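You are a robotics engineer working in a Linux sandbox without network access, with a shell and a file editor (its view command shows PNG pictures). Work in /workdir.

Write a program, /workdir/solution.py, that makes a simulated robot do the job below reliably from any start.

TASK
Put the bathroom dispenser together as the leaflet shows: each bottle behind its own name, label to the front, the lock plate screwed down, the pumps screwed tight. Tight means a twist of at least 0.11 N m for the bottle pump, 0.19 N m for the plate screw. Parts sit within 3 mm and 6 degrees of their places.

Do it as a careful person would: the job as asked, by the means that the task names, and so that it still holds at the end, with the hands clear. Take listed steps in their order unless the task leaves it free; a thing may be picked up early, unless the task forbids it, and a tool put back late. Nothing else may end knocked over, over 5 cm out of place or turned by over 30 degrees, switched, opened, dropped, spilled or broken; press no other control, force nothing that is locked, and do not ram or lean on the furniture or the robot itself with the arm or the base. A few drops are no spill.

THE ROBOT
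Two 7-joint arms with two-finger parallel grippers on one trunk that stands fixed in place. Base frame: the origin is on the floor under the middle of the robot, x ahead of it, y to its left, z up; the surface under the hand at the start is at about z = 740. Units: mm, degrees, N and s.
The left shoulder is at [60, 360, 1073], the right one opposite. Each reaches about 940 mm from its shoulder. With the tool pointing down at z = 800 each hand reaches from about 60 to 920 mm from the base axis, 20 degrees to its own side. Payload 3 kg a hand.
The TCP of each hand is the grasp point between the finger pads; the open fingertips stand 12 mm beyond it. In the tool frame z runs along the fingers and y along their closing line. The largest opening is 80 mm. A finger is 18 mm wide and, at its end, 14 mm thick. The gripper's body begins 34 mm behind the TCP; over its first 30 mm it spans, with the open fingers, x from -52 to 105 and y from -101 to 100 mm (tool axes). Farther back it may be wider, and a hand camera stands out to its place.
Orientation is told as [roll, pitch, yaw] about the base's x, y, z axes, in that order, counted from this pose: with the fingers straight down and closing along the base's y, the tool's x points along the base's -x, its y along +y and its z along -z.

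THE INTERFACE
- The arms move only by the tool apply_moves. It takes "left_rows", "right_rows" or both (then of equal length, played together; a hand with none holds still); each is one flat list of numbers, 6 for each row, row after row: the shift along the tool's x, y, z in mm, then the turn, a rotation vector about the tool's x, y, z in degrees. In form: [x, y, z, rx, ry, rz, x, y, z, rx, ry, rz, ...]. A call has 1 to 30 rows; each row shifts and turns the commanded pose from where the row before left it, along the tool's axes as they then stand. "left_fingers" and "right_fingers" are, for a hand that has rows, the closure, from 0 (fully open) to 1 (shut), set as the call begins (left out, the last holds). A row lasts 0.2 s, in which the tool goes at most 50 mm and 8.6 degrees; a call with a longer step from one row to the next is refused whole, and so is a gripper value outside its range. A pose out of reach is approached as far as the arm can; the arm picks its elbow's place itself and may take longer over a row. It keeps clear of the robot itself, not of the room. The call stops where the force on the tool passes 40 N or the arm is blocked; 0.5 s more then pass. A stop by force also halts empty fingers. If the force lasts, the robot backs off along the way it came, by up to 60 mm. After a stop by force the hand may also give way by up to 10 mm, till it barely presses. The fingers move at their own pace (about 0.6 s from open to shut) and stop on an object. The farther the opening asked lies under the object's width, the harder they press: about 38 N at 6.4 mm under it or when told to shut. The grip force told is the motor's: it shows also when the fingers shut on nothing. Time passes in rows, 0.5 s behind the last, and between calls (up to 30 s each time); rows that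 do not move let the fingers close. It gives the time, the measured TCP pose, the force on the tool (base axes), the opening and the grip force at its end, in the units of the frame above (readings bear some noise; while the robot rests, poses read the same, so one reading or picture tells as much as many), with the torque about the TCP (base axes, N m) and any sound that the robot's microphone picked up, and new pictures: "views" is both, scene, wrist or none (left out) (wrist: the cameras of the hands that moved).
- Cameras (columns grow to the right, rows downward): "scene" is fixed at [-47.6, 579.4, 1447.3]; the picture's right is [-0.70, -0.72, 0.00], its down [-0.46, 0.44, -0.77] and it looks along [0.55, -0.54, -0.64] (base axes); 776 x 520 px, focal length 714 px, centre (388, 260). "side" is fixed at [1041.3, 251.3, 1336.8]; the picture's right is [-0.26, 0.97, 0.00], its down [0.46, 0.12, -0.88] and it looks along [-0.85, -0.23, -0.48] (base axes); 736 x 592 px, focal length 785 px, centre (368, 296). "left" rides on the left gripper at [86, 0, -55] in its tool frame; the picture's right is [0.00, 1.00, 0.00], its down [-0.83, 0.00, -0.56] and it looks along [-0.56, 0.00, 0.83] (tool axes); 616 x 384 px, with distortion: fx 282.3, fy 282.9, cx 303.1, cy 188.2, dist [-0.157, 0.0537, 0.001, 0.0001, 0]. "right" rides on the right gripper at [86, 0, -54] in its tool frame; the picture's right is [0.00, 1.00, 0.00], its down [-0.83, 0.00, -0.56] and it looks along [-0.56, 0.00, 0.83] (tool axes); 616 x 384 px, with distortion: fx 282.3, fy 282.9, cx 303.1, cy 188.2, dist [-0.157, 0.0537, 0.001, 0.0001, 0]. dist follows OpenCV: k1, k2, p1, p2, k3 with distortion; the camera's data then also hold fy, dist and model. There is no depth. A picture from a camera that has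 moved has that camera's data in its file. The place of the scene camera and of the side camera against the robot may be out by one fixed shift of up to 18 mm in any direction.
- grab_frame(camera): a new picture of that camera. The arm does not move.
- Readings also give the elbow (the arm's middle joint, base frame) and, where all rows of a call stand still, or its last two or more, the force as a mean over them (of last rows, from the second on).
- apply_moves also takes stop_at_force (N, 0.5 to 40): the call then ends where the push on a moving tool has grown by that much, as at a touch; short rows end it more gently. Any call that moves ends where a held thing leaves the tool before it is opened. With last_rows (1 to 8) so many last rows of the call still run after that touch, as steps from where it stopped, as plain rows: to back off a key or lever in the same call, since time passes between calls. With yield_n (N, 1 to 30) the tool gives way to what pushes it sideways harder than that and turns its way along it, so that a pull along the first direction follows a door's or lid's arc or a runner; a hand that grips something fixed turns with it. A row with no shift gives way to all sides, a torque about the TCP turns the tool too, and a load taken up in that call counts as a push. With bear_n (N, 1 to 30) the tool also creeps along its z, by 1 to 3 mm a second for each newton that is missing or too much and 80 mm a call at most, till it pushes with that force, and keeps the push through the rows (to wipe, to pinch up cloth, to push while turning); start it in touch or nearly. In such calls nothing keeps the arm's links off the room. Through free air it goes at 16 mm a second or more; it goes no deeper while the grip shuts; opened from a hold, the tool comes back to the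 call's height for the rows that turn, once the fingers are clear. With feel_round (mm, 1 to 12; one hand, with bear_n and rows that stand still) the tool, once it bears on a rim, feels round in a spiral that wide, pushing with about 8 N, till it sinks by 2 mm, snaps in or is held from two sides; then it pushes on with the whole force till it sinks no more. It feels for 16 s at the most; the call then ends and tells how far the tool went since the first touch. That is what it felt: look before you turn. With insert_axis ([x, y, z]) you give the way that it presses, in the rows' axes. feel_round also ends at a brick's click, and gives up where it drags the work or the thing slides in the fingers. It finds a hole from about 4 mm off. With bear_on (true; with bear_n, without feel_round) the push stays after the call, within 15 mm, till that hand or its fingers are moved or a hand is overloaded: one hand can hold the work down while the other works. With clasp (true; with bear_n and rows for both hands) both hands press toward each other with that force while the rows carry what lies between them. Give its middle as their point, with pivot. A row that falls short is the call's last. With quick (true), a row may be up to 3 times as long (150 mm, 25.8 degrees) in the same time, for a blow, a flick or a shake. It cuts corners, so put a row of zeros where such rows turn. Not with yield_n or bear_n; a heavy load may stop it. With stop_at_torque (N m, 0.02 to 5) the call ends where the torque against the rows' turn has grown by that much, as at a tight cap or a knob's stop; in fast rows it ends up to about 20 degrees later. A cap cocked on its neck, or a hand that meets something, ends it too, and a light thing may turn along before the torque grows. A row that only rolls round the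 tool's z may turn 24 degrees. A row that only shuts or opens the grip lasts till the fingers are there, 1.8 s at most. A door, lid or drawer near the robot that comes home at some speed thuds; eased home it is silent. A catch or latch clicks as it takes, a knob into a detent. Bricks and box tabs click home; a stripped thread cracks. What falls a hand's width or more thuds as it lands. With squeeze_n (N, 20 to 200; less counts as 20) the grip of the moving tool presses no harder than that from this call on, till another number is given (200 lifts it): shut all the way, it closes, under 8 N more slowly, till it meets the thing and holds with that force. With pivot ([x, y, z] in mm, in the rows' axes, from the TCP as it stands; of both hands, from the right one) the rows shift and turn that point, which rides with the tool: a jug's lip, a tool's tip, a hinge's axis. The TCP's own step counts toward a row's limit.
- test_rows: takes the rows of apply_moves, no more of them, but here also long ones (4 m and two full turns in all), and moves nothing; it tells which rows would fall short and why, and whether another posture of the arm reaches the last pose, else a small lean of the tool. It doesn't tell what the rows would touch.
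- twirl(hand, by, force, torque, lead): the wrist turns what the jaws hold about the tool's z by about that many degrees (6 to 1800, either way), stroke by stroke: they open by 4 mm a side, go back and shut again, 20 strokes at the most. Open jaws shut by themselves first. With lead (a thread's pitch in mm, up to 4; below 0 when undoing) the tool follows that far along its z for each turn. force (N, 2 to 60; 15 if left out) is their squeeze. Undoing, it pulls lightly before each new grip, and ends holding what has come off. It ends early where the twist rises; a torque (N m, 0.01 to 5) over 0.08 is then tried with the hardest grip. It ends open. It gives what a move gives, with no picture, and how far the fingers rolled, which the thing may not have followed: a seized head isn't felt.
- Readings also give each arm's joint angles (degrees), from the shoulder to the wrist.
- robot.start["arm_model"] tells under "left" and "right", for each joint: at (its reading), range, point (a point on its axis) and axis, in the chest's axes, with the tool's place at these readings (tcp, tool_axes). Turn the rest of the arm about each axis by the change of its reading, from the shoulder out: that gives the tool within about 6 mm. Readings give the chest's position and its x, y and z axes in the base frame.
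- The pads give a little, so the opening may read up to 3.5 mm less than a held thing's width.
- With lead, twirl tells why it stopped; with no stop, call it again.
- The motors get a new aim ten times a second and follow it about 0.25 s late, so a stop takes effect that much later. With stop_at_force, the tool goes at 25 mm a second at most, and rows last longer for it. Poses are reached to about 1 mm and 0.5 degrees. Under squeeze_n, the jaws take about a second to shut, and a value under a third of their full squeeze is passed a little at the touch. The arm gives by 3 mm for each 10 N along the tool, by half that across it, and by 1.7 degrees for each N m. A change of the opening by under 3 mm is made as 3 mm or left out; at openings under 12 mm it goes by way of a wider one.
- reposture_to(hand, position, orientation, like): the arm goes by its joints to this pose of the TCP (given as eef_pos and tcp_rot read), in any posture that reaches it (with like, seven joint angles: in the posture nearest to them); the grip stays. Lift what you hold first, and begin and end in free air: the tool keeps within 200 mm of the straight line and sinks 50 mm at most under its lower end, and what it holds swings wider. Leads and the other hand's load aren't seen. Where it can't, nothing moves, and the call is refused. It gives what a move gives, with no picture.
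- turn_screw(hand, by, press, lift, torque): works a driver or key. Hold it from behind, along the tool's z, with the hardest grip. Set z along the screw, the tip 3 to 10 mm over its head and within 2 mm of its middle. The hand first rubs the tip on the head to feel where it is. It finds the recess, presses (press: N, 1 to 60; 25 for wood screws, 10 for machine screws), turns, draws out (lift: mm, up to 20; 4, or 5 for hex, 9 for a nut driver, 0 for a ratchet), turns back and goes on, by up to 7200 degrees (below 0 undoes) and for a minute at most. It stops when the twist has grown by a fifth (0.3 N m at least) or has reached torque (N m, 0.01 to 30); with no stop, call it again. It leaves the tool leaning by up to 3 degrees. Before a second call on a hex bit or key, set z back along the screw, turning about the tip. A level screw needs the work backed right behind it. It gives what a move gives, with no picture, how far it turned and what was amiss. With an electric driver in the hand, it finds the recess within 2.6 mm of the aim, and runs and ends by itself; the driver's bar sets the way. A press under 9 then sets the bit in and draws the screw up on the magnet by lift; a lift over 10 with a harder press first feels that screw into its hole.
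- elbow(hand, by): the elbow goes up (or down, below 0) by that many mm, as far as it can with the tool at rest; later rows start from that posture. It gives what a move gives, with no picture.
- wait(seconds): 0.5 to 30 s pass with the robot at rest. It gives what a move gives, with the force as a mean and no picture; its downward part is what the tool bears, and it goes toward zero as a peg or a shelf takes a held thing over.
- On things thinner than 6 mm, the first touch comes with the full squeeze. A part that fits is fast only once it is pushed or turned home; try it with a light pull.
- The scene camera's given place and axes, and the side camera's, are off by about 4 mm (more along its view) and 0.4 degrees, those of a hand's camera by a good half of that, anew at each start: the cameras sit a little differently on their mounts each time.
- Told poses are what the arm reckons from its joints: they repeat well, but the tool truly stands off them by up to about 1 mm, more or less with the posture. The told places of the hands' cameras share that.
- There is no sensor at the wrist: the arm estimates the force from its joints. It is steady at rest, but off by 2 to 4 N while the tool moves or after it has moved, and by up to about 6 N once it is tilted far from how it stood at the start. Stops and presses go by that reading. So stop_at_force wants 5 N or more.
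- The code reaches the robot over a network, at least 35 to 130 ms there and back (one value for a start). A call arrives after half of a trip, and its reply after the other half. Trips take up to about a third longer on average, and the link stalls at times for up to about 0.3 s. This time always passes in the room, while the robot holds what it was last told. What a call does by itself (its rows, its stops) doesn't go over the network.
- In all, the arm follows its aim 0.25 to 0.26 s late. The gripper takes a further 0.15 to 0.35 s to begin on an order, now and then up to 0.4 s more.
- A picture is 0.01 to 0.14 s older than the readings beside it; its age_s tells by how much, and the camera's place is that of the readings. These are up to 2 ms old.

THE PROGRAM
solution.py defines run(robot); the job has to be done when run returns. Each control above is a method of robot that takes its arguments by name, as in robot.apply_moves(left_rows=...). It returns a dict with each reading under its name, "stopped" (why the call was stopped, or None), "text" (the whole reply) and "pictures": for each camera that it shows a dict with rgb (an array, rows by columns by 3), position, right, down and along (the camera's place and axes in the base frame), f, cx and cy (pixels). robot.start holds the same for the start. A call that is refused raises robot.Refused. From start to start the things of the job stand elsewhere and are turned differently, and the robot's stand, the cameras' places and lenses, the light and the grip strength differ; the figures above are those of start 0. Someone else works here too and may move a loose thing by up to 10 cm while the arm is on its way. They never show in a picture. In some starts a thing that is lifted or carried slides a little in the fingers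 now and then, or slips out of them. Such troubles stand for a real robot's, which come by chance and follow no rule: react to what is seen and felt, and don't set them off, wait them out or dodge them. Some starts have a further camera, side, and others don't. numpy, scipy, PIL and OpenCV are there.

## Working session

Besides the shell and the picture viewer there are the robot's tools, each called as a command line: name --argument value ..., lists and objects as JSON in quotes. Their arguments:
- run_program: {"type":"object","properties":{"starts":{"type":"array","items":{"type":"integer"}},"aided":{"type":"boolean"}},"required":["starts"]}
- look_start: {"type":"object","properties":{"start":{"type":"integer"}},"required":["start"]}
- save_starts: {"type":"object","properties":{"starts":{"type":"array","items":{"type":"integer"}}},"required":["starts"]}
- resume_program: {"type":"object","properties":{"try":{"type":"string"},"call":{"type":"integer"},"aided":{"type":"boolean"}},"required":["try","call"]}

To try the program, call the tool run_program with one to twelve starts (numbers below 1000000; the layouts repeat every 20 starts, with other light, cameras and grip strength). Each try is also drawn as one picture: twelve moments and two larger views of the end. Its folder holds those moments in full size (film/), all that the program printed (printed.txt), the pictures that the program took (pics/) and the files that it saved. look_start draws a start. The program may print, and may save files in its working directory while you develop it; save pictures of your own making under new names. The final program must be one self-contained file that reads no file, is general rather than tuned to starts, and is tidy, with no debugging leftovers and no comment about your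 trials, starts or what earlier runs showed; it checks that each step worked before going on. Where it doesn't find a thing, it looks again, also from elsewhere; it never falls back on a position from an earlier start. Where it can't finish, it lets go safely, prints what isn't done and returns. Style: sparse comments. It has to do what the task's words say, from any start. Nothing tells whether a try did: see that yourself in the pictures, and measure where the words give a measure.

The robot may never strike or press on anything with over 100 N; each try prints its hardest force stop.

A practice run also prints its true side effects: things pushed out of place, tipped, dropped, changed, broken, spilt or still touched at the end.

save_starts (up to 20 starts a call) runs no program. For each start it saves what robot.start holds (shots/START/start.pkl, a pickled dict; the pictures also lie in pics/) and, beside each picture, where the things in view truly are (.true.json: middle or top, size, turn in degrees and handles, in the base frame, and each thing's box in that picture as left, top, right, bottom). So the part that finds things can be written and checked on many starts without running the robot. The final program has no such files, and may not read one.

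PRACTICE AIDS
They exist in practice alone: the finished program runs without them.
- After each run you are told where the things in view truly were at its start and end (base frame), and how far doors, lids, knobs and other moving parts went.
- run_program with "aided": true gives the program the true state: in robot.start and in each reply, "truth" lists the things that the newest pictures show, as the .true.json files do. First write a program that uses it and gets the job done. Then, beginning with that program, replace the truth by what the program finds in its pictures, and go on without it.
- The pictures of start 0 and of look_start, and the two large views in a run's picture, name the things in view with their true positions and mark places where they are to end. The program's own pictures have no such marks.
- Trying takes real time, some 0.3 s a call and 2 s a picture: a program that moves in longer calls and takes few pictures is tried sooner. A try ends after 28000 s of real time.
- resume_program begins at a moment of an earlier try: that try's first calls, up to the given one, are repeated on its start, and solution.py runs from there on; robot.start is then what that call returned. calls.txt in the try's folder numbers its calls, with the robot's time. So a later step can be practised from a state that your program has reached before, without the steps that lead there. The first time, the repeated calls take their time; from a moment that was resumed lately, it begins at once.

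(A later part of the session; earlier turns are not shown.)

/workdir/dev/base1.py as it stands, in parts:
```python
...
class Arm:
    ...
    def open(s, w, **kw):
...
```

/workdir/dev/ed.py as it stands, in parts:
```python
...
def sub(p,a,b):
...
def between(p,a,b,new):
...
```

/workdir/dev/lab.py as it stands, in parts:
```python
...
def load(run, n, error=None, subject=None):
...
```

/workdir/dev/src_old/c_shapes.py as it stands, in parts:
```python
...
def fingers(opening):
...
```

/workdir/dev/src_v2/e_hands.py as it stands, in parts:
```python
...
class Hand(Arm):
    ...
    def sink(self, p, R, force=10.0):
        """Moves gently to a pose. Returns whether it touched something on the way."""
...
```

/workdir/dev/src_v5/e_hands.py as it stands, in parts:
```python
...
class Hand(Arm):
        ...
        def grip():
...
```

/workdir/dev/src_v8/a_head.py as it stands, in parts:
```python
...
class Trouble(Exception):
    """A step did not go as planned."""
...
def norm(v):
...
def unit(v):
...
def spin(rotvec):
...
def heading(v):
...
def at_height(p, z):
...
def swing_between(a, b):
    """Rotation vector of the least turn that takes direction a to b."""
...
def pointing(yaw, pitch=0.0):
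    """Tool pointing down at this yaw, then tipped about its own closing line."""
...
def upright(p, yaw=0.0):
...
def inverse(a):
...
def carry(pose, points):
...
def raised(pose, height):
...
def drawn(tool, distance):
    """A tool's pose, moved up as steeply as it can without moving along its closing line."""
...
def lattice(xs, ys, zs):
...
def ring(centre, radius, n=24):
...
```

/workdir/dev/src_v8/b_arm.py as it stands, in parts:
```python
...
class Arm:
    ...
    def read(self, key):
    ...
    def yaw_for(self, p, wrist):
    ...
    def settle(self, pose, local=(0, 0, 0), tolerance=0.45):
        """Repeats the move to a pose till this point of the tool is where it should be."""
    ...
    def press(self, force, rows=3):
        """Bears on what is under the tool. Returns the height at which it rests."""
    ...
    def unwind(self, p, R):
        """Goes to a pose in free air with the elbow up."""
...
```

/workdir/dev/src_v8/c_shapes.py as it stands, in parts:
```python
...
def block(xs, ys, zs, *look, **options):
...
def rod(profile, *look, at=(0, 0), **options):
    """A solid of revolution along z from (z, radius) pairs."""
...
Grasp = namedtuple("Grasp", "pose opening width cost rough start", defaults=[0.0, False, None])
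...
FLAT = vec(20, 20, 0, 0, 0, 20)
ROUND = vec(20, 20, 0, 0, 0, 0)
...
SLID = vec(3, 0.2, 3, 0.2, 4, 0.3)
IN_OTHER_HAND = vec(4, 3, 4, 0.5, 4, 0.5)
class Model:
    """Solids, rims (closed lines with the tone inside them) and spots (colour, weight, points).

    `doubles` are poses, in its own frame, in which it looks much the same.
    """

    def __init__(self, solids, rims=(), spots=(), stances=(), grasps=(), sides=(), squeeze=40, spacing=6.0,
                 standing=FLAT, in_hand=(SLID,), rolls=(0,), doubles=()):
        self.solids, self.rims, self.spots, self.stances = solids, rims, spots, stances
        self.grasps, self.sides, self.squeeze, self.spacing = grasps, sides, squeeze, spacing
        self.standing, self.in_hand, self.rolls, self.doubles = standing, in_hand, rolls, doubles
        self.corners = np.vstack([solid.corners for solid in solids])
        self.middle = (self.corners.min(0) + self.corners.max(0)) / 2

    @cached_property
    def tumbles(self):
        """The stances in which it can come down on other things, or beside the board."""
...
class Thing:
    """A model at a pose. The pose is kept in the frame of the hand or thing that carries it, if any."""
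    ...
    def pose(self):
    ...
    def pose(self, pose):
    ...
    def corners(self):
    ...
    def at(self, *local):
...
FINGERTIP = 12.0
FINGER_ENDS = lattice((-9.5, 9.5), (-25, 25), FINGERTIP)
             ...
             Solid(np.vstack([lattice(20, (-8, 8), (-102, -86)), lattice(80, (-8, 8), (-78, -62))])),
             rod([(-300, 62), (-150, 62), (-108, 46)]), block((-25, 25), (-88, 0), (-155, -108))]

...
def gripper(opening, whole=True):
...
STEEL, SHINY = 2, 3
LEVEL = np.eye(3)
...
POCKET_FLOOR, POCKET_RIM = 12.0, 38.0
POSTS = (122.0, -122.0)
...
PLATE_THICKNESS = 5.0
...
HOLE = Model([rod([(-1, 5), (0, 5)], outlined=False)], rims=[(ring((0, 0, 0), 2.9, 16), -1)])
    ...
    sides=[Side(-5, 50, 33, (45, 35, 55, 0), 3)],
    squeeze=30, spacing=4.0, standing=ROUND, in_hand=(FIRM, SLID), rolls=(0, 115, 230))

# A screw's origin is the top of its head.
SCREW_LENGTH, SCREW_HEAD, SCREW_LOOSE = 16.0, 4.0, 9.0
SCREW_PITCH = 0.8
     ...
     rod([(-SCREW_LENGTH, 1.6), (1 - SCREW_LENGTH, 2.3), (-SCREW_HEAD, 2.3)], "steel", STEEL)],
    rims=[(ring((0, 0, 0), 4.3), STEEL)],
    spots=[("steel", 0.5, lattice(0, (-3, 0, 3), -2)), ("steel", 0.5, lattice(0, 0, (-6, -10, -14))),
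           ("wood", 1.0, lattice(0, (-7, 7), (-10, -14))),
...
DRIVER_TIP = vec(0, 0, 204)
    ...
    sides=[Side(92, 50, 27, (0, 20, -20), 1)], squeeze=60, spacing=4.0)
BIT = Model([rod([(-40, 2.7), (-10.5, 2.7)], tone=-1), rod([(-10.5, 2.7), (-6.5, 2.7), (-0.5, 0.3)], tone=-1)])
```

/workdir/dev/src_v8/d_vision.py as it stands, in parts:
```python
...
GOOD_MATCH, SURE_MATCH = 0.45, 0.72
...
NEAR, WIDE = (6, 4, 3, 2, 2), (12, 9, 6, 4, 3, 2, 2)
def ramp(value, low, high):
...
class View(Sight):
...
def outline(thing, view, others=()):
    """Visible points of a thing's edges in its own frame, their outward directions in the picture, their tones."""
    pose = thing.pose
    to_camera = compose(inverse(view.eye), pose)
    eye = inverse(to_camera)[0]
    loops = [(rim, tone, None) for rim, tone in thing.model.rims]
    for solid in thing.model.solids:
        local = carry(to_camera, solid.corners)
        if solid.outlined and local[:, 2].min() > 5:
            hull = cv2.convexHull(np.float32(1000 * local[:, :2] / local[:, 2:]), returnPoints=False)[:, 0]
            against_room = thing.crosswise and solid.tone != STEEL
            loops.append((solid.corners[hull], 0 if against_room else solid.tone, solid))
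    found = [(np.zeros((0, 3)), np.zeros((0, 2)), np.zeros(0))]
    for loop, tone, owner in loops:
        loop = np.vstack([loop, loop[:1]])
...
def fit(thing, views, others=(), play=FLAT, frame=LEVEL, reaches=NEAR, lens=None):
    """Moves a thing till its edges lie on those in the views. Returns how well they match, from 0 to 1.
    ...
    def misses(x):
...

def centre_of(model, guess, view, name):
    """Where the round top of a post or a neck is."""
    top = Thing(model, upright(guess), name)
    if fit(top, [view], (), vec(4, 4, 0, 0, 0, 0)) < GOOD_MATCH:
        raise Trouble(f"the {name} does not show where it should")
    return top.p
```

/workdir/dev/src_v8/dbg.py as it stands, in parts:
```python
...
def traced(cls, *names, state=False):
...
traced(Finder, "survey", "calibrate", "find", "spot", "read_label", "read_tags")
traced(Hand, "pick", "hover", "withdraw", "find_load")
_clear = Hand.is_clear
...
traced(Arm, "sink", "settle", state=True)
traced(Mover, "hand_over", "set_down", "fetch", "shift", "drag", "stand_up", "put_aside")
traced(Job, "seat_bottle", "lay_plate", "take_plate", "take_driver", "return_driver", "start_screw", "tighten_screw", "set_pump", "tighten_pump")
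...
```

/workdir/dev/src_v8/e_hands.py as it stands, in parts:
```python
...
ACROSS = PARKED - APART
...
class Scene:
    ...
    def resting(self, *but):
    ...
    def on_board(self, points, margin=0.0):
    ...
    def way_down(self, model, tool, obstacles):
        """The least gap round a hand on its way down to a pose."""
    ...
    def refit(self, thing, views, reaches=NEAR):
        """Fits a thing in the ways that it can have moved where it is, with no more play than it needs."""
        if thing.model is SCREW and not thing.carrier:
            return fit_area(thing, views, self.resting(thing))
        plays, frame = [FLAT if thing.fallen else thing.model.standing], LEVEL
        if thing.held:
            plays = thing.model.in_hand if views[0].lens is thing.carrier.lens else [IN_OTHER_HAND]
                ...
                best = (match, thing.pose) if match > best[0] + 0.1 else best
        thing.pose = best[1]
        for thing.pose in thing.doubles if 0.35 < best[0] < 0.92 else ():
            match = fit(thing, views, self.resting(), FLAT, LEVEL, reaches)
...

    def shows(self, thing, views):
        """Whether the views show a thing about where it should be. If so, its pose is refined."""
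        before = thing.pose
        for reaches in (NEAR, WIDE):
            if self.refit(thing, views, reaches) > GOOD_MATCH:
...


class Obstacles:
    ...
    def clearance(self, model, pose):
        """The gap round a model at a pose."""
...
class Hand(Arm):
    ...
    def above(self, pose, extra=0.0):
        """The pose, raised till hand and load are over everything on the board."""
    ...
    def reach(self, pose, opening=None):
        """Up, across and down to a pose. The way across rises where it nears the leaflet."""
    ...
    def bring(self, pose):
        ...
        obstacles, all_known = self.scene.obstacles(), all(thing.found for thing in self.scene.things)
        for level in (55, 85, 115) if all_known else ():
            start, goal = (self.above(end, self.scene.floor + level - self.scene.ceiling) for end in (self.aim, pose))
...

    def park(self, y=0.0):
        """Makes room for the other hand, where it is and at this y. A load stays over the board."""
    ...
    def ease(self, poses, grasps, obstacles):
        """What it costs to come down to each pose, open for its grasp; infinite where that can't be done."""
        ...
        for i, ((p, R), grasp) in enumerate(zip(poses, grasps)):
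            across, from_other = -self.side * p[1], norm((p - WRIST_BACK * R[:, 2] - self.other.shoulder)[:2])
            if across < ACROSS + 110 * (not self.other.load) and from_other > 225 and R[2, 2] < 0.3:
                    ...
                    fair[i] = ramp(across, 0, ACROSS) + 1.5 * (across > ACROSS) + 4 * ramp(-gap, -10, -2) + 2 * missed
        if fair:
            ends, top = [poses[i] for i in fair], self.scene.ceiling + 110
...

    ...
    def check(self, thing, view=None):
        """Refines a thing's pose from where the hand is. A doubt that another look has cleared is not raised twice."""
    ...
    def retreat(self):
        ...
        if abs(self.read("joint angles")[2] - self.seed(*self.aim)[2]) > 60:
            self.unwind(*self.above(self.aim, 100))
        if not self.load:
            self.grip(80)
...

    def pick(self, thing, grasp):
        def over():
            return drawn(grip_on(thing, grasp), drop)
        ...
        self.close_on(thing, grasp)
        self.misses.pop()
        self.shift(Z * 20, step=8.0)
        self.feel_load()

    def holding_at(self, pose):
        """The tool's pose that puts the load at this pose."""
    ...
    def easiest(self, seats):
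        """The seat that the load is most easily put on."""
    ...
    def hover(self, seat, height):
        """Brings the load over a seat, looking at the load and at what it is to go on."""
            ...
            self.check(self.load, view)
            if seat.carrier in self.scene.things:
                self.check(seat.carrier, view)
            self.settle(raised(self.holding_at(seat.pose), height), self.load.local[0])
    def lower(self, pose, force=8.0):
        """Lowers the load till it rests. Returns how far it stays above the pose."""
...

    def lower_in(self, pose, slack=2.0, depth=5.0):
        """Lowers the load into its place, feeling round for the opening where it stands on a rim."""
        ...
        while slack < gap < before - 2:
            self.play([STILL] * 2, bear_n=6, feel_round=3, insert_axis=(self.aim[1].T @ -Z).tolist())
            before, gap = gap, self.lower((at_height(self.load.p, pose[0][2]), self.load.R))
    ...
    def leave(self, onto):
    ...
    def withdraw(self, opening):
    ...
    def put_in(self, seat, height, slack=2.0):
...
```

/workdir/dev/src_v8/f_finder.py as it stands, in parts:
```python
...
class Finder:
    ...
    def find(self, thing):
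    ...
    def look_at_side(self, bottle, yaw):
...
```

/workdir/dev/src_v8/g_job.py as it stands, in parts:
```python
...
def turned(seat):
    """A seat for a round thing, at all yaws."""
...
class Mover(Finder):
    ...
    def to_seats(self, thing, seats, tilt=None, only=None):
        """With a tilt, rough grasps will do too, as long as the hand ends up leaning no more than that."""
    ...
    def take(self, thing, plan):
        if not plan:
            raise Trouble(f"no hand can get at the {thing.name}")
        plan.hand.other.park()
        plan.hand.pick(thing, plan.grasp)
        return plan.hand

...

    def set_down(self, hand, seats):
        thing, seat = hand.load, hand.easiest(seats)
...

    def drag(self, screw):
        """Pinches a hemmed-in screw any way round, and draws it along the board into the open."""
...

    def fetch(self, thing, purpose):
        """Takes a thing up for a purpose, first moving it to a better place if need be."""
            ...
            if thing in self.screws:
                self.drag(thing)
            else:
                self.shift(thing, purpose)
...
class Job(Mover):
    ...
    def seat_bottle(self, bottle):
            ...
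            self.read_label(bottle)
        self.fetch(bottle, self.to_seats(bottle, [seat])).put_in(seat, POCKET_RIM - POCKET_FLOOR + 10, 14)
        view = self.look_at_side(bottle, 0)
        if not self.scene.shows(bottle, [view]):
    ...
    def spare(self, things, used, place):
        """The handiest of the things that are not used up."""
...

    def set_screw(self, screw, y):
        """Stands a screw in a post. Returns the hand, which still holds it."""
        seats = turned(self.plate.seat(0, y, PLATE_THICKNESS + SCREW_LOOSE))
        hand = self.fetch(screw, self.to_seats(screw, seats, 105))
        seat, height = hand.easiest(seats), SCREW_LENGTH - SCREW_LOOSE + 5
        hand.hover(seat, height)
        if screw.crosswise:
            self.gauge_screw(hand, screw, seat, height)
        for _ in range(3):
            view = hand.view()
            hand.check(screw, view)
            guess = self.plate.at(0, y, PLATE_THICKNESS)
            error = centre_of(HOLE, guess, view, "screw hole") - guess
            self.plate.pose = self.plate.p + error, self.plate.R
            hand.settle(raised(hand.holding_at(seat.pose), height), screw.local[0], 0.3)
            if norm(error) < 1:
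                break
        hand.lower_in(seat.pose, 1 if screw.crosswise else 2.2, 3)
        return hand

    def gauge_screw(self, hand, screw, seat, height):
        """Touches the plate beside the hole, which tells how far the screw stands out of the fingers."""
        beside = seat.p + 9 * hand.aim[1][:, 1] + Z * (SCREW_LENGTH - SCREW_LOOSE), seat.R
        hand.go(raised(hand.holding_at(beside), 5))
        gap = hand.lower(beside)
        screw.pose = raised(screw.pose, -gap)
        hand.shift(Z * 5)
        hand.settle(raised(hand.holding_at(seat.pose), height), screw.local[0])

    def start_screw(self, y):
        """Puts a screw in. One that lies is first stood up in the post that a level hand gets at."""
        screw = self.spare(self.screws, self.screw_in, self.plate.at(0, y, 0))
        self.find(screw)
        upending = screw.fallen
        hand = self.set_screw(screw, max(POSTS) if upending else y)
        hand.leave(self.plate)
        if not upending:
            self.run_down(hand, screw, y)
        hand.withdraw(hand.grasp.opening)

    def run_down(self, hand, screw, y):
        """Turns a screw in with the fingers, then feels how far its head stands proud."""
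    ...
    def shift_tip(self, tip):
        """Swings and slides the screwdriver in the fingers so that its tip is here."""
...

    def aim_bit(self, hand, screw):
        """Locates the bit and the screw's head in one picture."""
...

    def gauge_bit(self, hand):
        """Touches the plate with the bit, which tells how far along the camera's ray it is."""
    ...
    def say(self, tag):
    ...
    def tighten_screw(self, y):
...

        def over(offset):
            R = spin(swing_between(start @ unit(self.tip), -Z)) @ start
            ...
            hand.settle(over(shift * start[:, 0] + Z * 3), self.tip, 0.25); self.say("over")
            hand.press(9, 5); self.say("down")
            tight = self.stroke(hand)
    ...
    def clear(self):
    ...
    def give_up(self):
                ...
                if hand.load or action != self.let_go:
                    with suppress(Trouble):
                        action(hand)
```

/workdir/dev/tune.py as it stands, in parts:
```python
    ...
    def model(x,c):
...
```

```bash
cd /workdir; cat dev/ed.py; cat > /tmp/ed1.py <<'E'
exec(open('/workdir/dev/ed.py').read())
# shapes
sub('c_shapes.py','block((-25, 25), (-88, 0), (-155, -108))]','block((-31, 31), (-95, 95), (-155, -104))]')
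sub('c_shapes.py','''    `doubles` are poses, in its own frame, in which it looks much the same.
    """

    def __init__(self, solids, rims=(), spots=(), stances=(), grasps=(), sides=(), squeeze=40, spacing=6.0,
                 standing=FLAT, in_hand=(SLID,), rolls=(0,), doubles=()):
        self.solids, self.rims, self.spots, self.stances = solids, rims, spots, stances''','''    `details` are rims that only show from nearby. `doubles` are poses, in its own frame, in which it looks much the same.
    """

    def __init__(self, solids, rims=(), spots=(), stances=(), grasps=(), sides=(), squeeze=40, spacing=6.0,
                 standing=FLAT, in_hand=(SLID,), rolls=(0,), doubles=(), details=()):
        self.solids, self.rims, self.details, self.spots, self.stances = solids, rims, details, spots, stances''')
sub('c_shapes.py','SCREW_LENGTH, SCREW_HEAD, SCREW_LOOSE = 16.0, 4.0, 9.0','SCREW_LENGTH, SCREW_HEAD, SCREW_LOOSE = 16.0, 4.0, 8.7')
sub('c_shapes.py','''    rims=[(ring((0, 0, 0), 4.3), STEEL)],
''','''    rims=[(ring((0, 0, 0), 4.3), STEEL)], details=HOLE.rims * 2,
''')
sub('c_shapes.py','''standing=ROUND,
    in_hand=(vec(2, 0.2, 0.3, 0, 0, 0), SLID))''','''standing=ROUND, in_hand=())''')
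sub('c_shapes.py','''BIT = Model([rod([(-40, 2.7), (-10.5, 2.7)], tone=-1), rod([(-10.5, 2.7), (-6.5, 2.7), (-0.5, 0.3)], tone=-1)])''',
'''BIT = Model([rod([(-40, 2.7), (-10.5, 2.7)], tone=STEEL), rod([(-10.5, 2.7), (-6.5, 2.7), (-0.5, 0.3)], tone=STEEL)])''')
# vision
sub('d_vision.py','''    loops = [(rim, tone, None) for rim, tone in thing.model.rims]
''','''    loops = [(rim, tone, None) for rim, tone in (*thing.model.rims, *thing.model.details * (norm(eye) < 150))]
''')
sub('d_vision.py','''def centre_of(model, guess, view, name):
    """Where the round top of a post or a neck is."""
    top = Thing(model, upright(guess), name)
    if fit(top, [view], (), vec(4, 4, 0, 0, 0, 0)) < GOOD_MATCH:''','''def centre_of(model, guess, view, name, least=GOOD_MATCH):
    """Where a round top or hole is, whose height is known."""
    top = Thing(model, upright(guess), name)
    if fit(top, [view], (), vec(4, 4, 0, 0, 0, 0)) < least:''')
# hands
between('e_hands.py','        plays, frame = [FLAT if thing.fallen','        thing.pose = best[1]\n','''        tries, frame = [(thing.pose, FLAT if thing.fallen else thing.model.standing)], LEVEL
        if thing.held:
            plays = thing.model.in_hand if views[0].lens is thing.carrier.lens else [IN_OTHER_HAND]
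            tries = [(thing.pose, play) for play in plays] + [(raised(thing.pose, -slide), plays[-1]) for slide in (6, 12)]
            frame = thing.carrier.pose[1] @ spin(Y * heading(thing.local[1][::-2, 2]))
        best = -np.inf, None
        for start, play in tries:
            if best[0] < SURE_MATCH:
                thing.pose = start
                match = fit(thing, views, self.resting(), play, frame, reaches)
                best = (match, thing.pose) if match > best[0] + 0.1 else best
''')
sub('e_hands.py','''        before = thing.pose
        for reaches in (NEAR, WIDE):''','''        if thing.held and not thing.model.in_hand:
            return True
        before = thing.pose
        for reaches in (NEAR, WIDE):''')
between('e_hands.py','            across, from_other = -self.side * p[1]','        if fair:','''            across, wrist = -self.side * p[1], p - WRIST_BACK * R[:, 2]
            from_own = min(norm((point - self.shoulder)[:2]) for point in (p, wrist))
            missed = sum(norm(p - miss[0]) < 20 and norm(R - miss[1]) < 0.6 for miss in self.misses)
            if (across < ACROSS + 110 * (not self.other.load) and norm((wrist - self.other.shoulder)[:2]) > 225
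                    and from_own > 265 and R[2, 2] < 0.3 and R[2, 0] > -0.9 and missed < 2):
                gap = self.scene.way_down(gripper(grasp.opening), (p, R), obstacles)
                if gap > 2:
                    fair[i] = (ramp(across, 0, ACROSS) + 1.5 * (across > ACROSS) + 3 * ramp(-from_own, -310, -265)
                               + 4 * ramp(-gap, -10, -2) + 2 * missed)
''')
sub('e_hands.py','for level in (55, 85, 115) if all_known','for level in (65, 95, 125) if all_known')
sub('e_hands.py','''> 60:
            self.unwind(*self.above(self.aim, 100))''','''> 60:
            with suppress(Trouble):
                self.unwind(*self.above(self.aim, 100))''')
sub('e_hands.py','''    def pick(self, thing, grasp):
        def over():''','''    def grab(self, thing, grasp):
        def over():''')
sub('e_hands.py','''        self.misses.pop()
        self.shift(Z * 20, step=8.0)''','''        self.misses.pop()

    def pick(self, thing, grasp):
        self.grab(thing, grasp)
        self.shift(Z * 20, step=8.0)''')
sub('e_hands.py','''            if seat.carrier in self.scene.things:
                self.check(seat.carrier, view)''','''            if seat.carrier in self.scene.things and not self.scene.shows(seat.carrier, [view]):
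                self.check(seat.carrier.carrier or seat.carrier, view)''')
sub('e_hands.py','''    def lower_in(self, pose, slack=2.0, depth=5.0):''','''    def lower_in(self, pose, slack=2.0, depth=5.0):''')
sub('e_hands.py','feel_round=3,','feel_round=4,')
# job
sub('g_job.py','''        if not plan:
            raise Trouble(f"no hand can get at the {thing.name}")
''','''        if not plan:
            for hand in self.hands:
                hand.misses.clear()
            raise Trouble(f"no hand can get at the {thing.name}")
''')
sub('g_job.py','''    def set_down(self, hand, seats):''','''    def open_spot(self, near):
        """A point of bare board, with room round it."""
        cloud = self.scene.obstacles().cloud[:, :2]
        spots = carry(self.board.pose, lattice(np.linspace(-60, 90, 6), np.arange(-240, 241, 30), 0))
        return min(spots, key=lambda spot: norm(spot - near) - 8 * min(70, np.linalg.norm(cloud - spot[:2], axis=1).min()))

    def set_down(self, hand, seats):''')
between('g_job.py','    def drag(self, screw):','    def fetch(self','''    def drag(self, screw, purpose):
        """Pinches a hemmed-in screw any way round, and draws it along the board to where it can be taken up."""
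        obstacles, grasp, ground = self.scene.obstacles(screw), Grasp(None, 26, 0), screw.corners[:, 2].min()
        starts, costs = [], []
        for yaw, lean, offset in itertools.product(range(0, 360, 15), (0, 22, -22, 42, -42), lattice((0, -6, 6), (0, -3, 3), 0)):
            R = pointing(yaw, lean)
            ends = FINGER_ENDS @ R.T
            p = screw.middle + pointing(yaw) @ offset - ends[ends[:, 2] < ends[:, 2].min() + 1].mean(0)
            starts.append((at_height(p, ground + 0.7 - ends[:, 2].min()), R))
            costs.append(norm(offset) / 5 + abs(lean) / 20)
        costs = {hand: hand.ease(starts, [grasp] * len(starts), obstacles) + costs for hand in self.hands if not hand.load}
        hand = min(costs, key=lambda hand: costs[hand].min())
        p, R = starts[costs[hand].argmin()]

        def room(way):
            free = min(obstacles.clearance(gripper(16), (p + share * way, R)) for share in np.linspace(0.1, 1, 8))
            spot = screw.middle + way
            return (free > 1) * self.scene.on_board(ring(spot, 25, 4)).all() * min(60, np.linalg.norm(obstacles.cloud - spot, axis=1).min())

        ways = [way for length in (25, 45, 70, 110) for way in ring(0 * Z, length, 16) if np.isfinite(costs[hand].min()) and room(way)]
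        ways.sort(key=lambda way: norm(way) / 5 - room(way))
        for way in itertools.islice((way for way in ways if self.plan(screw, purpose, (screw.p + way, screw.R))), 1):
            hand.other.park()
            hand.reach(drawn((p, R), 30), grasp.opening)
            hand.settle(drawn((p, R), 25))
            hand.sink((p, R), step=2.5)
            hand.grip(0, 20)
            hand.sink((hand.pose[0] + way + Z, R))
            hand.withdraw(grasp.opening)
            screw.pose = screw.p + way, screw.R
            self.find(screw)

    def shed(self, hand):
        """Lets a screw that sits askew in the fingers down on the bare board."""
        screw, spot = hand.load, self.open_spot(hand.pose[0])
        tool = spot + Z * FINGERTIP, pointing(hand.yaw_for(spot, hand.WRIST_MID))
        hand.reach(raised(tool, 22))
        hand.sink(raised(tool, 1), 8, 1.5)
        hand.leave(None)
        screw.pose, screw.found = upright(spot), False
        hand.withdraw(30)

''')
sub('g_job.py','                self.drag(thing)\n','                self.drag(thing, purpose)\n')
sub('g_job.py','''.put_in(seat, POCKET_RIM - POCKET_FLOOR + 10, 14)
        view = self.look_at_side(bottle, 0)''','''.put_in(seat, POCKET_RIM - POCKET_FLOOR + 18, 18)
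        bottle.pose = seat.pose
        view = self.look_at_side(bottle, 0)''')
between('g_job.py','    def set_screw(self, screw, y):','    def run_down(self','''    def set_screw(self, screw, y):
        """Stands a screw in a post. Returns the hand, which still holds it."""
        seats = turned(self.plate.seat(0, y, PLATE_THICKNESS + SCREW_LOOSE))
        hand = self.fetch(screw, self.to_seats(screw, seats, 105))
        seat, depth = hand.easiest(seats), SCREW_LENGTH - SCREW_LOOSE
        hand.hover(seat, depth + 7)
        self.gauge_screw(hand, raised((seat.p + 8 * unit(at_height(self.plate.p, seat.p[2]) - seat.p), seat.R), depth))
        for look in range(4):
            hand.settle(raised(hand.holding_at(seat.pose), depth + 5), screw.local[0], 0.3)
            if look == 3 or not self.aim_screw(hand, y):
                break
        hand.lower_in(seat.pose, 1.1, 3)
        return hand

    def gauge_screw(self, hand, beside):
        """Touches the plate beside the hole, which tells how far the screw stands out of the fingers."""
        hand.go(raised(hand.holding_at(beside), 6))
        gap = hand.lower(beside)
        hand.load.pose = raised(hand.load.pose, -gap)
        hand.shift(Z * 5)

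    def aim_screw(self, hand, y):
        """Locates the plate's hole and the held screw's recess. Returns whether the two have to be lined up anew."""
        screw, view, hole = hand.load, hand.view(), self.plate.at(0, y, PLATE_THICKNESS)
        with suppress(Trouble):
            self.plate.pose = self.plate.p + centre_of(HOLE, hole, view, "screw hole", SURE_MATCH) - hole, self.plate.R
        view.moving.clear()
        try:
            screw.pose = centre_of(HOLE, screw.p, view, "screw's head", 0.6), screw.R
        except Trouble:
            self.shed(hand)
            raise
        return norm((screw.p - self.plate.at(0, y, 0))[:2]) > 0.5

    def start_screw(self, y):
        """Puts a screw in. One that lies is first stood up in the post that a level hand gets at."""
        screw = self.spare(self.screws, self.screw_in, self.plate.at(0, y, 0))
        self.find(screw)
        upending = screw.fallen
        hand = self.set_screw(screw, max(POSTS) if upending else y)
        if upending:
            hand.leave(self.plate)
            hand.withdraw(hand.grasp.opening)
            plan = y == max(POSTS) and self.plan(screw, anything)
            if not plan:
                return
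            hand = plan.hand
            hand.other.park()
            hand.grab(screw, plan.grasp)
        hand.leave(self.plate)
        self.run_down(hand, screw, y)
        hand.withdraw(hand.grasp.opening)

''')
between('g_job.py','    def aim_bit(self, hand, screw):','    def gauge_bit(self','''    def locate_bit(self, hand, tool):
        """Looks at the screwdriver's bit against the bare board."""
        hand.reach(tool)
        view = hand.view()
        hand.check(self.driver, view)
        view.moving.clear()
        tip = self.driver.at(*DRIVER_TIP)
        bits = [Thing(BIT, (tip + x * hand.pose[1][:, 0], self.driver.R), "bit") for x in (0, -2, 2, -4, 4)]
        bit = max(bits, key=lambda bit: fit(bit, [view], (), vec(4, 2, 0, 0, 0, 0), hand.pose[1]))
        if bit.match < GOOD_MATCH:
            raise Trouble("the screwdriver's bit is not where it was")
        self.shift_tip(carry(inverse(hand.pose), bit.p))

    def locate_head(self, hand, screw):
        view = hand.view()
        hand.check(self.plate, view)
        in_hole = screw.local
        if fit(screw, [view], [self.plate], vec(2, 2, 0, 0, 0, 0), reaches=(3, 2, 2)) < GOOD_MATCH:
            screw.local = in_hole

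''')
between('g_job.py','        def over(offset):','            hand.press(9, 5); self.say("down")','''        def at(point):
            R = spin(swing_between(start @ unit(self.tip), -Z)) @ start
            return point - R @ self.tip, R

        hand.other.park()
        self.locate_bit(hand, at(self.open_spot(screw.p) + Z * 40))
        hand.reach(at(screw.p + beside + Z * 14))
        self.locate_head(hand, screw)
        hand.settle(at(screw.p + beside + Z * 2), self.tip)
        self.gauge_bit(hand); self.say("plate")
        for shift in (0, 0, 1.2, -1.2, 0, 0):
            hand.go(at(screw.p + beside + Z * 5))
            self.locate_head(hand, screw)
            hand.settle(at(screw.p + shift * start[:, 0] + Z * 3), self.tip, 0.25); self.say("over")
''')
sub('dbg.py','traced(Hand, "pick", ','traced(Hand, "grab", ')
sub('dbg.py','"shift", "drag", ','"shift", "drag", "shed", ')
E
python3 /tmp/ed1.py && dev/mk.sh dev/src/dbg.py dev/e14.py; sed -n 1,200p dev/mock.py | grep -n "def \|setattr\|Hand\.\|Job\.\|Mover\." | head -50
```

```text
D='/workdir/dev/src/'
def sub(p,a,b):
    s=open(D+p).read(); assert a in s,(p,a); open(D+p,'w').write(s.replace(a,b))
def between(p,a,b,new):
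    s=open(D+p).read(); i=s.index(a); j=s.index(b,i+1) if b else len(s); open(D+p,'w').write(s[:i]+new+s[j:])
2535 solution.py
5:def log(*a): pass
6:def st(*a): pass
7:def checkpoint(*a): pass
8:def vs_truth(t): return ''
12:    def __init__(s,n):
14:    def note(s,key,value):
17:    def reposture_to(s,hand,position,orientation,like):
19:    def twirl(s,hand,by,force,lead):
21:    def apply_moves(s,**a):
48:Hand.view=lambda self: Sight(self.lens,self.pose,self.width,self.in_the_way(self.pose))
49:def _refit(self,t,v,*a): t.match=1; return 1
53:def fit(t,*a,**k): t.match=1; return 1
54:Job.say=lambda *a:None
55:def _rn(self,pump):
60:Job.gauge_bit=lambda *a:None
61:_close=Hand.close_on
62:def _c(self,t,g): self.link.robot.width[self.name]=g.width or 6; return _close(self,t,g)
63:Hand.close_on=_c
64:_lower=Hand.lower
65:def _l(self,pose,*a):
67:Hand.lower=_l
69:    def w(f,name=name):
70:        def g(self,*a):
74:    if hasattr(Job,name): setattr(Job,name,w(getattr(Job,name)))
75:_take=Mover.take
76:def _t(self,t,plan):
80:Mover.take=_t
81:def setup(n,rng):
86:    def survey():
```

```bash
cd /workdir; sed -n 44,125p dev/mock.py; (timeout 560 python3 dev/mock.py 0 4 17 > /tmp/m1.txt 2>&1 &) ; timeout 560 python3 dev/mock.py 10 15 9 > /tmp/m2.txt 2>&1; sleep 5; cat /tmp/m1.txt /tmp/m2.txt | cut -c1-420
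```

```text
        stopped=None
        if 'stop_at_torque' in a: s.strokes+=1; stopped='torque' if s.strokes%2==0 and 'pivot' in a else None
        s.now.update({n+'_eef_pos':p.tolist(),n+'_tcp_rot':Rotation.from_matrix(R@DOWN).as_euler('xyz',degrees=True).tolist(),n+'_joint angles':q[0].tolist(),'stopped':stopped,'text':text,n+'_torque':[0,0,0.5*('bear_n' in a)]})
        return dict(s.now)
Hand.view=lambda self: Sight(self.lens,self.pose,self.width,self.in_the_way(self.pose))
def _refit(self,t,v,*a): t.match=1; return 1
Scene.refit=_refit
centre_of=lambda m,g,v,n: g
Finder.faces=lambda self,b,v:{0:1}
def fit(t,*a,**k): t.match=1; return 1
Job.say=lambda *a:None
def _rn(self,pump):
    hand,views=self.looker(pump.p),[]
    for _ in range(2): views.append(hand.look_at(ring(pump.at(0, 0, 25), 28), pump, views, distances=(180,), pitches=(12, 5)))
    return 20
Finder.read_nozzle=_rn
Job.gauge_bit=lambda *a:None
_close=Hand.close_on
def _c(self,t,g): self.link.robot.width[self.name]=g.width or 6; return _close(self,t,g)
Hand.close_on=_c
_lower=Hand.lower
def _l(self,pose,*a):
    self.sink(self.holding_at(pose)); return 0.0
Hand.lower=_l
for name in 'seat_bottle take_plate lay_plate start_screw take_driver return_driver tighten_screw set_pump tighten_pump hand_over'.split():
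    def w(f,name=name):
        def g(self,*a):
            old=CUR['step']; CUR['step']=name
            r=f(self,*a); CUR['step']=old; return r
        return g
    if hasattr(Job,name): setattr(Job,name,w(getattr(Job,name)))
_take=Mover.take
def _t(self,t,plan):
    CUR['target']=t
    if plan: NOTES.append('%s:%s%.1f'%(t.name[:6],plan.hand.name[0],plan.cost))
    return _take(self,t,plan)
Mover.take=_t
def setup(n,rng):
    m=Mock(n); job=Job(Link(m)); m.job=job; B=vec(*CENTRES[n],750); T={}
    for f in glob.glob(f'/workdir/shots/{n}/pics/*.true.json'):
        J=json.load(open(f))
        for t in (J if isinstance(J,list) else J['things']): T[t['name'],tuple(t['centre'])]=t
    def survey():
        for h in job.hands: h.park()
        job.board.pose=upright(B); job.holder.pose=upright(B+(85,0,0)); job.plate.pose=upright(B+(-20,0,12)); job.driver.pose=(B+(-100,42,16.8),spin(Z*-90)@spin(Y*92.8))
        for b,at,y in zip(job.bottles,((-75,300),(70,290),(-10,205)),POCKETS):
            t=[t for (k,_),t in T.items() if k.startswith(b.name[:5]) and 'bottle' in k]
            b.pose=upright(at_height(t[0]['centre'],750) if t else B+(*at,0),(t[0]['yaw']+90 if t and not os.environ.get('RND') else rng.uniform(0,360))); job.pocket[b]=y; job.labelled.add(b)
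        ly=[t for (k,_),t in T.items() if 'screw' in k and 'driver' not in k and t['tilt']>30]
        for s,at in zip(job.screws,SCREW_HOLES): s.pose=upright(B+(*at,20)); s.pass_to(job.board)
        for s,t in zip(job.screws[::-1],ly): s.carrier=None; s.pose=(at_height(t['centre'],755.2),spin(Z*rng.uniform(0,360))@spin(Y*78))
        for s,at in zip(job.pumps,STANDS): s.pose=upright(B+(*at,113)); s.pass_to(job.board)
        for t in job.scene.things+[job.board]: t.found=True
    job.survey=survey
    return m,job
if __name__=='__main__':
  for n in map(int,sys.argv[1:]):
    m,job=setup(n,np.random.default_rng(n+int(os.environ.get('RND',0)))); NOTES.clear(); t0=time.time()
    try: job.assemble()
    except Exception as e: print('   EXC',traceback.format_exc()[-400:] if not isinstance(e,Trouble) else e)
    print('L%d %s %.0fs'%(n,CENTRES[n],time.time()-t0),' '.join(NOTES))
    print('    ','; '.join('%s: %s %.0f'%(*k,v[0]) for k,v in m.seen.items()),flush=True)
   EXC rkdir/dev/mock.py", line 102, in <module>
    try: job.assemble()
         ~~~~~~~~~~~~^^
  File "src", line 2370, in assemble
  File "/workdir/dev/mock.py", line 72, in g
    r=f(self,*a); CUR['step']=old; return r
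  File "src", line 2081, in start_screw
  File "src", line 2051, in set_screw
  File "src", line 2067, in aim_screw
TypeError: <lambda>() takes 4 positional arguments but 5 were given

L0 (428, 50) 9s lotion:r4.1 shampo:r2.9 lock p:r0.4 shower:l0.0 screw:r3.4
     lay_plate: right load hits shampoo bottle -2; lay_plate: right load hits lotion bottle -2; start_screw: right load hits stands -0
   EXC rkdir/dev/mock.py", line 102, in <module>
    try: job.assemble()
         ~~~~~~~~~~~~^^
  File "src", line 2370, in assemble
  File "/workdir/dev/mock.py", line 72, in g
    r=f(self,*a); CUR['step']=old; return r
  File "src", line 2081, in start_screw
  File "src", line 2051, in set_screw
  File "src", line 2067, in aim_screw
TypeError: <lambda>() takes 4 positional arguments but 5 were given

L4 (378, 0) 8s lotion:r0.8 shampo:r2.8 lock p:r0.0 shower:l0.1 screw:r3.3
     lay_plate: right load hits shampoo bottle -2; lay_plate: right load hits lotion bottle -2; start_screw: right load hits stands -0
   EXC rkdir/dev/mock.py", line 102, in <module>
    try: job.assemble()
         ~~~~~~~~~~~~^^
  File "src", line 2370, in assemble
  File "/workdir/dev/mock.py", line 72, in g
    r=f(self,*a); CUR['step']=old; return r
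  File "src", line 2081, in start_screw
  File "src", line 2051, in set_screw
  File "src", line 2067, in aim_screw
TypeError: <lambda>() takes 4 positional arguments but 5 were given

L17 (578, 0) 9s lotion:l0.3 shampo:l0.0 lock p:r0.0 shower:l5.6 screw:r3.3
     seat_bottle: left hand hits lotion bottle -0; lay_plate: right load hits shampoo bottle -2; lay_plate: right load hits lotion bottle -2; start_screw: right load hits stands -0
src:229: UserWarning: Gimbal lock detected. Setting third angle to zero since it is not possible to uniquely determine all angles.
   EXC rkdir/dev/mock.py", line 102, in <module>
    try: job.assemble()
         ~~~~~~~~~~~~^^
  File "src", line 2370, in assemble
  File "/workdir/dev/mock.py", line 72, in g
    r=f(self,*a); CUR['step']=old; return r
  File "src", line 2081, in start_screw
  File "src", line 2051, in set_screw
  File "src", line 2067, in aim_screw
TypeError: <lambda>() takes 4 positional arguments but 5 were given

L10 (428, -50) 7s lotion:l0.6 shampo:r1.1 lock p:r0.0 shower:l0.2 screw:l5.7
     lay_plate: right load hits shampoo bottle -2; lay_plate: right load hits lotion bottle -2
   EXC rkdir/dev/mock.py", line 102, in <module>
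    try: job.assemble()
         ~~~~~~~~~~~~^^
  File "src", line 2370, in assemble
  File "/workdir/dev/mock.py", line 72, in g
    r=f(self,*a); CUR['step']=old; return r
  File "src", line 2081, in start_screw
  File "src", line 2051, in set_screw
  File "src", line 2067, in aim_screw
TypeError: <lambda>() takes 4 positional arguments but 5 were given

L15 (478, 0) 8s lotion:l0.3 shampo:l1.0 lock p:r0.0 shower:l0.3 screw:r3.3
     lay_plate: right load hits shampoo bottle -2; lay_plate: right load hits lotion bottle -2; start_screw: right load hits stands -0
   EXC rkdir/dev/mock.py", line 102, in <module>
    try: job.assemble()
         ~~~~~~~~~~~~^^
  File "src", line 2370, in assemble
  File "/workdir/dev/mock.py", line 72, in g
    r=f(self,*a); CUR['step']=old; return r
  File "src", line 2081, in start_screw
  File "src", line 2051, in set_screw
  File "src", line 2067, in aim_screw
TypeError: <lambda>() takes 4 positional arguments but 5 were given

L9 (528, -100) 8s lotion:r0.4 shampo:l0.8 lock p:r0.0 shower:l0.4 screw:r2.9
     lay_plate: right load hits shampoo bottle -2; lay_plate: right load hits lotion bottle -2; start_screw: right load hits stands -0
```

```bash
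cd /workdir; sed -i 's/centre_of=lambda m,g,v,n: g/centre_of=lambda m,g,v,*n: g/' dev/mock.py; (timeout 560 python3 dev/mock.py 0 4 17 19 2 > /tmp/m1.txt 2>&1 &) ; timeout 560 python3 dev/mock.py 10 15 9 14 6 > /tmp/m2.txt 2>&1; sleep 15; cat /tmp/m1.txt /tmp/m2.txt | sed 's/lay_plate: right load hits [a-z]* bottle -2;//g' | cut -c1-330
```

```text
Could not put in the right screw: the screw does not go down its thread.
Could not put in the right screw: the screw does not go down its thread.
Could not put in the right screw: the screw does not go down its thread.
Could not put in the right screw: the screw does not go down its thread.
Could not put in the right screw: the screw does not go down its thread.
Could not put in the right screw: the screw does not go down its thread.
Could not put in the right screw: the screw does not go down its thread.
Could not put in the right screw: the screw does not go down its thread.
L0 (428, 50) 20s lotion:r4.1 shampo:r2.9 lock p:r0.4 shower:l0.0 screw:r3.4 screw:r2.9 screw:r2.9 screw:r2.9 screw:r2.9 screw:r2.9 screw:r2.9 screw:r2.9
       start_screw: right load hits stands -0; start_screw: right hand hits lock plate -3; start_screw: right load hits lock plate -2
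Could not put in the right screw: the screw does not go down its thread.
Could not put in the right screw: the screw does not go down its thread.
Could not put in the right screw: the screw does not go down its thread.
Could not put in the right screw: the screw does not go down its thread.
Could not put in the right screw: the screw does not go down its thread.
Could not put in the right screw: the screw does not go down its thread.
Could not put in the right screw: the screw does not go down its thread.
Could not put in the right screw: the screw does not go down its thread.
L4 (378, 0) 17s lotion:r0.8 shampo:r2.8 lock p:r0.0 shower:l0.1 screw:r3.3 screw:r2.9 screw:r2.9 screw:r2.9 screw:r2.9 screw:r2.9 screw:r2.9 screw:r2.9
       start_screw: right load hits stands -0; start_screw: right hand hits lock plate -3; start_screw: right load hits lock plate -2
Could not put in the right screw: the screw does not go down its thread.
Could not put in the right screw: the screw does not go down its thread.
Could not put in the right screw: the screw does not go down its thread.
Could not put in the right screw: the screw does not go down its thread.
Could not put in the right screw: the screw does not go down its thread.
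Could not put in the right screw: the screw does not go down its thread.
Could not put in the right screw: the screw does not go down its thread.
Could not put in the right screw: the screw does not go down its thread.
L17 (578, 0) 17s lotion:l0.3 shampo:l0.0 lock p:r0.0 shower:l5.6 screw:r3.3 screw:r2.9 screw:r2.9 screw:r2.9 screw:r2.9 screw:r2.9 screw:r2.9 screw:r2.9
     seat_bottle: left hand hits lotion bottle -0;   start_screw: right load hits stands -0; start_screw: right hand hits lock plate -3; start_screw: right load hits lock plate -2
Could not put in the right screw: the screw does not go down its thread.
Could not put in the right screw: the screw does not go down its thread.
Could not put in the right screw: the screw does not go down its thread.
Could not put in the right screw: the screw does not go down its thread.
Could not put in the right screw: the screw does not go down its thread.
Could not put in the right screw: the screw does not go down its thread.
Could not put in the right screw: the screw does not go down its thread.
Could not put in the right screw: the screw does not go down its thread.
L19 (528, -150) 18s lotion:r1.2 shampo:l0.3 lock p:r0.0 shower:l0.6 screw:r2.9 screw:r2.9 screw:r2.9 screw:r2.9 screw:r2.9 screw:r2.9 screw:r2.9 screw:r2.9
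       start_screw: right load hits stands -0; start_screw: right hand hits lock plate -3; start_screw: right load hits lock plate -2
Could not put in the right screw: the screw does not go down its thread.
Could not put in the right screw: the screw does not go down its thread.
Could not put in the right screw: the screw does not go down its thread.
Could not put in the right screw: the screw does not go down its thread.
Could not put in the right screw: the screw does not go down its thread.
Could not put in the right screw: the screw does not go down its thread.
Could not put in the right screw: the screw does not go down its thread.
Could not put in the right screw: the screw does not go down its thread.
L2 (378, -100) 17s lotion:r0.4 shampo:r0.7 lock p:r0.0 shower:l1.6 screw:r2.9 screw:r2.9 screw:r2.9 screw:r2.9 screw:r2.9 screw:r2.9 screw:r2.9 screw:r2.9
       start_screw: right load hits stands -0; start_screw: right hand hits lock plate -3; start_screw: right load hits lock plate -2
src:229: UserWarning: Gimbal lock detected. Setting third angle to zero since it is not possible to uniquely determine all angles.
Could not put in the right screw: the screw does not go down its thread.
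Could not put in the right screw: the screw does not go down its thread.
Could not put in the right screw: the screw does not go down its thread.
Could not put in the right screw: the screw does not go down its thread.
Could not put in the right screw: the screw does not go down its thread.
Could not put in the right screw: the screw does not go down its thread.
Could not put in the right screw: the screw does not go down its thread.
Could not put in the right screw: the screw does not go down its thread.
L10 (428, -50) 19s lotion:l0.6 shampo:r1.1 lock p:r0.0 shower:l0.2 screw:l5.7 screw:r0.9 screw:r2.9 screw:r2.9 screw:r2.9 screw:r2.9 screw:r2.9 screw:r2.9 screw:r2.9
       start_screw: right load hits lock plate -2; start_screw: right hand hits lock plate -3
Could not put in the right screw: the screw does not go down its thread.
Could not put in the right screw: the screw does not go down its thread.
Could not put in the right screw: the screw does not go down its thread.
Could not put in the right screw: the screw does not go down its thread.
Could not put in the right screw: the screw does not go down its thread.
Could not put in the right screw: the screw does not go down its thread.
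Could not put in the right screw: the screw does not go down its thread.
Could not put in the right screw: the screw does not go down its thread.
L15 (478, 0) 18s lotion:l0.3 shampo:l1.0 lock p:r0.0 shower:l0.3 screw:r3.3 screw:r2.9 screw:r2.9 screw:r2.9 screw:r2.9 screw:r2.9 screw:r2.9 screw:r2.9
       start_screw: right load hits stands -0; start_screw: right hand hits lock plate -3; start_screw: right load hits lock plate -2
Could not put in the right screw: the screw does not go down its thread.
Could not put in the right screw: the screw does not go down its thread.
Could not put in the right screw: the screw does not go down its thread.
Could not put in the right screw: the screw does not go down its thread.
Could not put in the right screw: the screw does not go down its thread.
Could not put in the right screw: the screw does not go down its thread.
Could not put in the right screw: the screw does not go down its thread.
Could not put in the right screw: the screw does not go down its thread.
L9 (528, -100) 17s lotion:r0.4 shampo:l0.8 lock p:r0.0 shower:l0.4 screw:r2.9 screw:r2.9 screw:r2.9 screw:r2.9 screw:r2.9 screw:r2.9 screw:r2.9 screw:r2.9
       start_screw: right load hits stands -0; start_screw: right hand hits lock plate -3; start_screw: right load hits lock plate -2
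Could not put in the right screw: the screw does not go down its thread.
Could not put in the right screw: the screw does not go down its thread.
Could not put in the right screw: the screw does not go down its thread.
Could not put in the right screw: the screw does not go down its thread.
Could not put in the right screw: the screw does not go down its thread.
Could not put in the right screw: the screw does not go down its thread.
Could not put in the right screw: the screw does not go down its thread.
Could not put in the right screw: the screw does not go down its thread.
L14 (478, -150) 18s lotion:r0.2 shampo:l0.3 lock p:r0.0 shower:l0.6 screw:r2.9 screw:r2.9 screw:r2.9 screw:r2.9 screw:r2.9 screw:r2.9 screw:r2.9 screw:r2.9
       start_screw: right load hits stands -0; start_screw: right hand hits lock plate -3; start_screw: right load hits lock plate -2
Could not put in the right screw: the screw does not go down its thread.
Could not put in the right screw: the screw does not go down its thread.
Could not put in the right screw: the screw does not go down its thread.
Could not put in the right screw: the screw does not go down its thread.
Could not put in the right screw: the screw does not go down its thread.
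Could not put in the right screw: the screw does not go down its thread.
Could not put in the right screw: the screw does not go down its thread.
Could not put in the right screw: the screw does not go down its thread.
L6 (478, 50) 18s lotion:l0.1 shampo:l1.0 lock p:r0.4 shower:l0.0 screw:l3.2 screw:r2.9 screw:r2.9 screw:r2.9 screw:r2.9 screw:r2.9 screw:r2.9 screw:r2.9
       start_screw: left load hits stands -0; start_screw: left hand hits lock plate -3; start_screw: right load hits lock plate -2; start_screw: right hand hits lock plate -3
```

```bash
cd /workdir; python3 - <<'E'
s=open('dev/mock.py').read()
s=s.replace("Job.gauge_bit=lambda *a:None\n","""Job.gauge_bit=lambda *a:None
def _rd(self,hand,screw,y): screw.pose=upright(self.plate.at(0,y,9)); self.screw_in[y]=screw
Job.run_down=_rd
""")
open('dev/mock.py','w').write(s)
E
(timeout 560 python3 dev/mock.py 0 4 17 19 2 > /tmp/m1.txt 2>&1 &) ; timeout 560 python3 dev/mock.py 10 15 9 14 6 > /tmp/m2.txt 2>&1; sleep 15; cat /tmp/m1.txt /tmp/m2.txt | sed -E 's/lay_plate: right load hits [a-z]* bottle -2;?//g; s/start_screw: (left|right) load hits (stands|lock plate) -[0-2];?//g; s/^(L[0-9]+).*shower:/\1 /' | uniq | cut -c1-260
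```

```text
L0 l0.0 screw:r3.4 screw:l4.2 screwd:l0.5 pump:r0.0 pump:l0.6 pump:l0.9
         hand_over: hands near 13; set_pump: right load hits stands -6; set_pump: left load hits stands -6
src:229: UserWarning: Gimbal lock detected. Setting third angle to zero since it is not possible to uniquely determine all angles.
L4 l0.1 screw:r3.3 screw:r3.2 screwd:l0.7 pump:r0.0 pump:l0.8 pump:l2.5
        start_screw: right hand hits screw -5; start_screw: right reach -1; hand_over: hands near 13; set_pump: right load hits stands -6; set_pump: left load hits stands -6
L17 l5.6 screw:r3.3 screw:r3.1 screwd:l0.7 screwd:r0.5 pump:r0.0 pump:r0.0 pump:r0.3
     seat_bottle: left hand hits lotion bottle -0;    hand_over: hands near 13; set_pump: right load hits stands -6
L19 l0.6 screw:r2.9 screw:r2.9 screwd:l1.2 pump:r0.0 pump:r0.1 pump:r0.0
        hand_over: hands near 13; set_pump: right load hits stands -6
L2 l1.6 screw:r2.9 screw:l3.1 screwd:l1.1 pump:r0.4 pump:l2.9 pump:r4.2
         hand_over: hands near 13; set_pump: right load hits stands -6; set_pump: left load hits stands -6
src:229: UserWarning: Gimbal lock detected. Setting third angle to zero since it is not possible to uniquely determine all angles.
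L10 l0.2 screw:l5.7 screw:r0.9 screw:l3.1 screwd:l0.9 pump:r0.0 pump:l1.1 pump:r1.2
        start_screw: left hand hits screw -4; hand_over: hands near 13; set_pump: right load hits stands -6; set_pump: left load hits stands -6
L15 l0.3 screw:r3.3 screw:l4.8 screwd:r0.5 pump:r0.0 pump:r0.4 pump:r0.4
        hand_over: hands near 21; set_pump: right load hits stands -6
L9 l0.4 screw:r2.9 screw:r5.6 screwd:l1.1 pump:r0.0 pump:r0.0 pump:r0.0
        hand_over: hands near 13; set_pump: right load hits stands -6
L14 l0.6 screw:r2.9 screw:r2.9 screwd:l1.2 pump:r0.0 pump:r1.0 pump:r0.1
        hand_over: hands near 13; set_pump: right load hits stands -6
Could not tighten the pump on the shampoo bottle: the pump was not gripped well.
L6 l0.0 screw:l3.2 screw:l3.5 screwd:l0.5 pump:r0.0 pump:r0.2 pump:r0.4
        hand_over: hands near 13; tighten_screw: right reach -3; set_pump: right load hits stands -6
```

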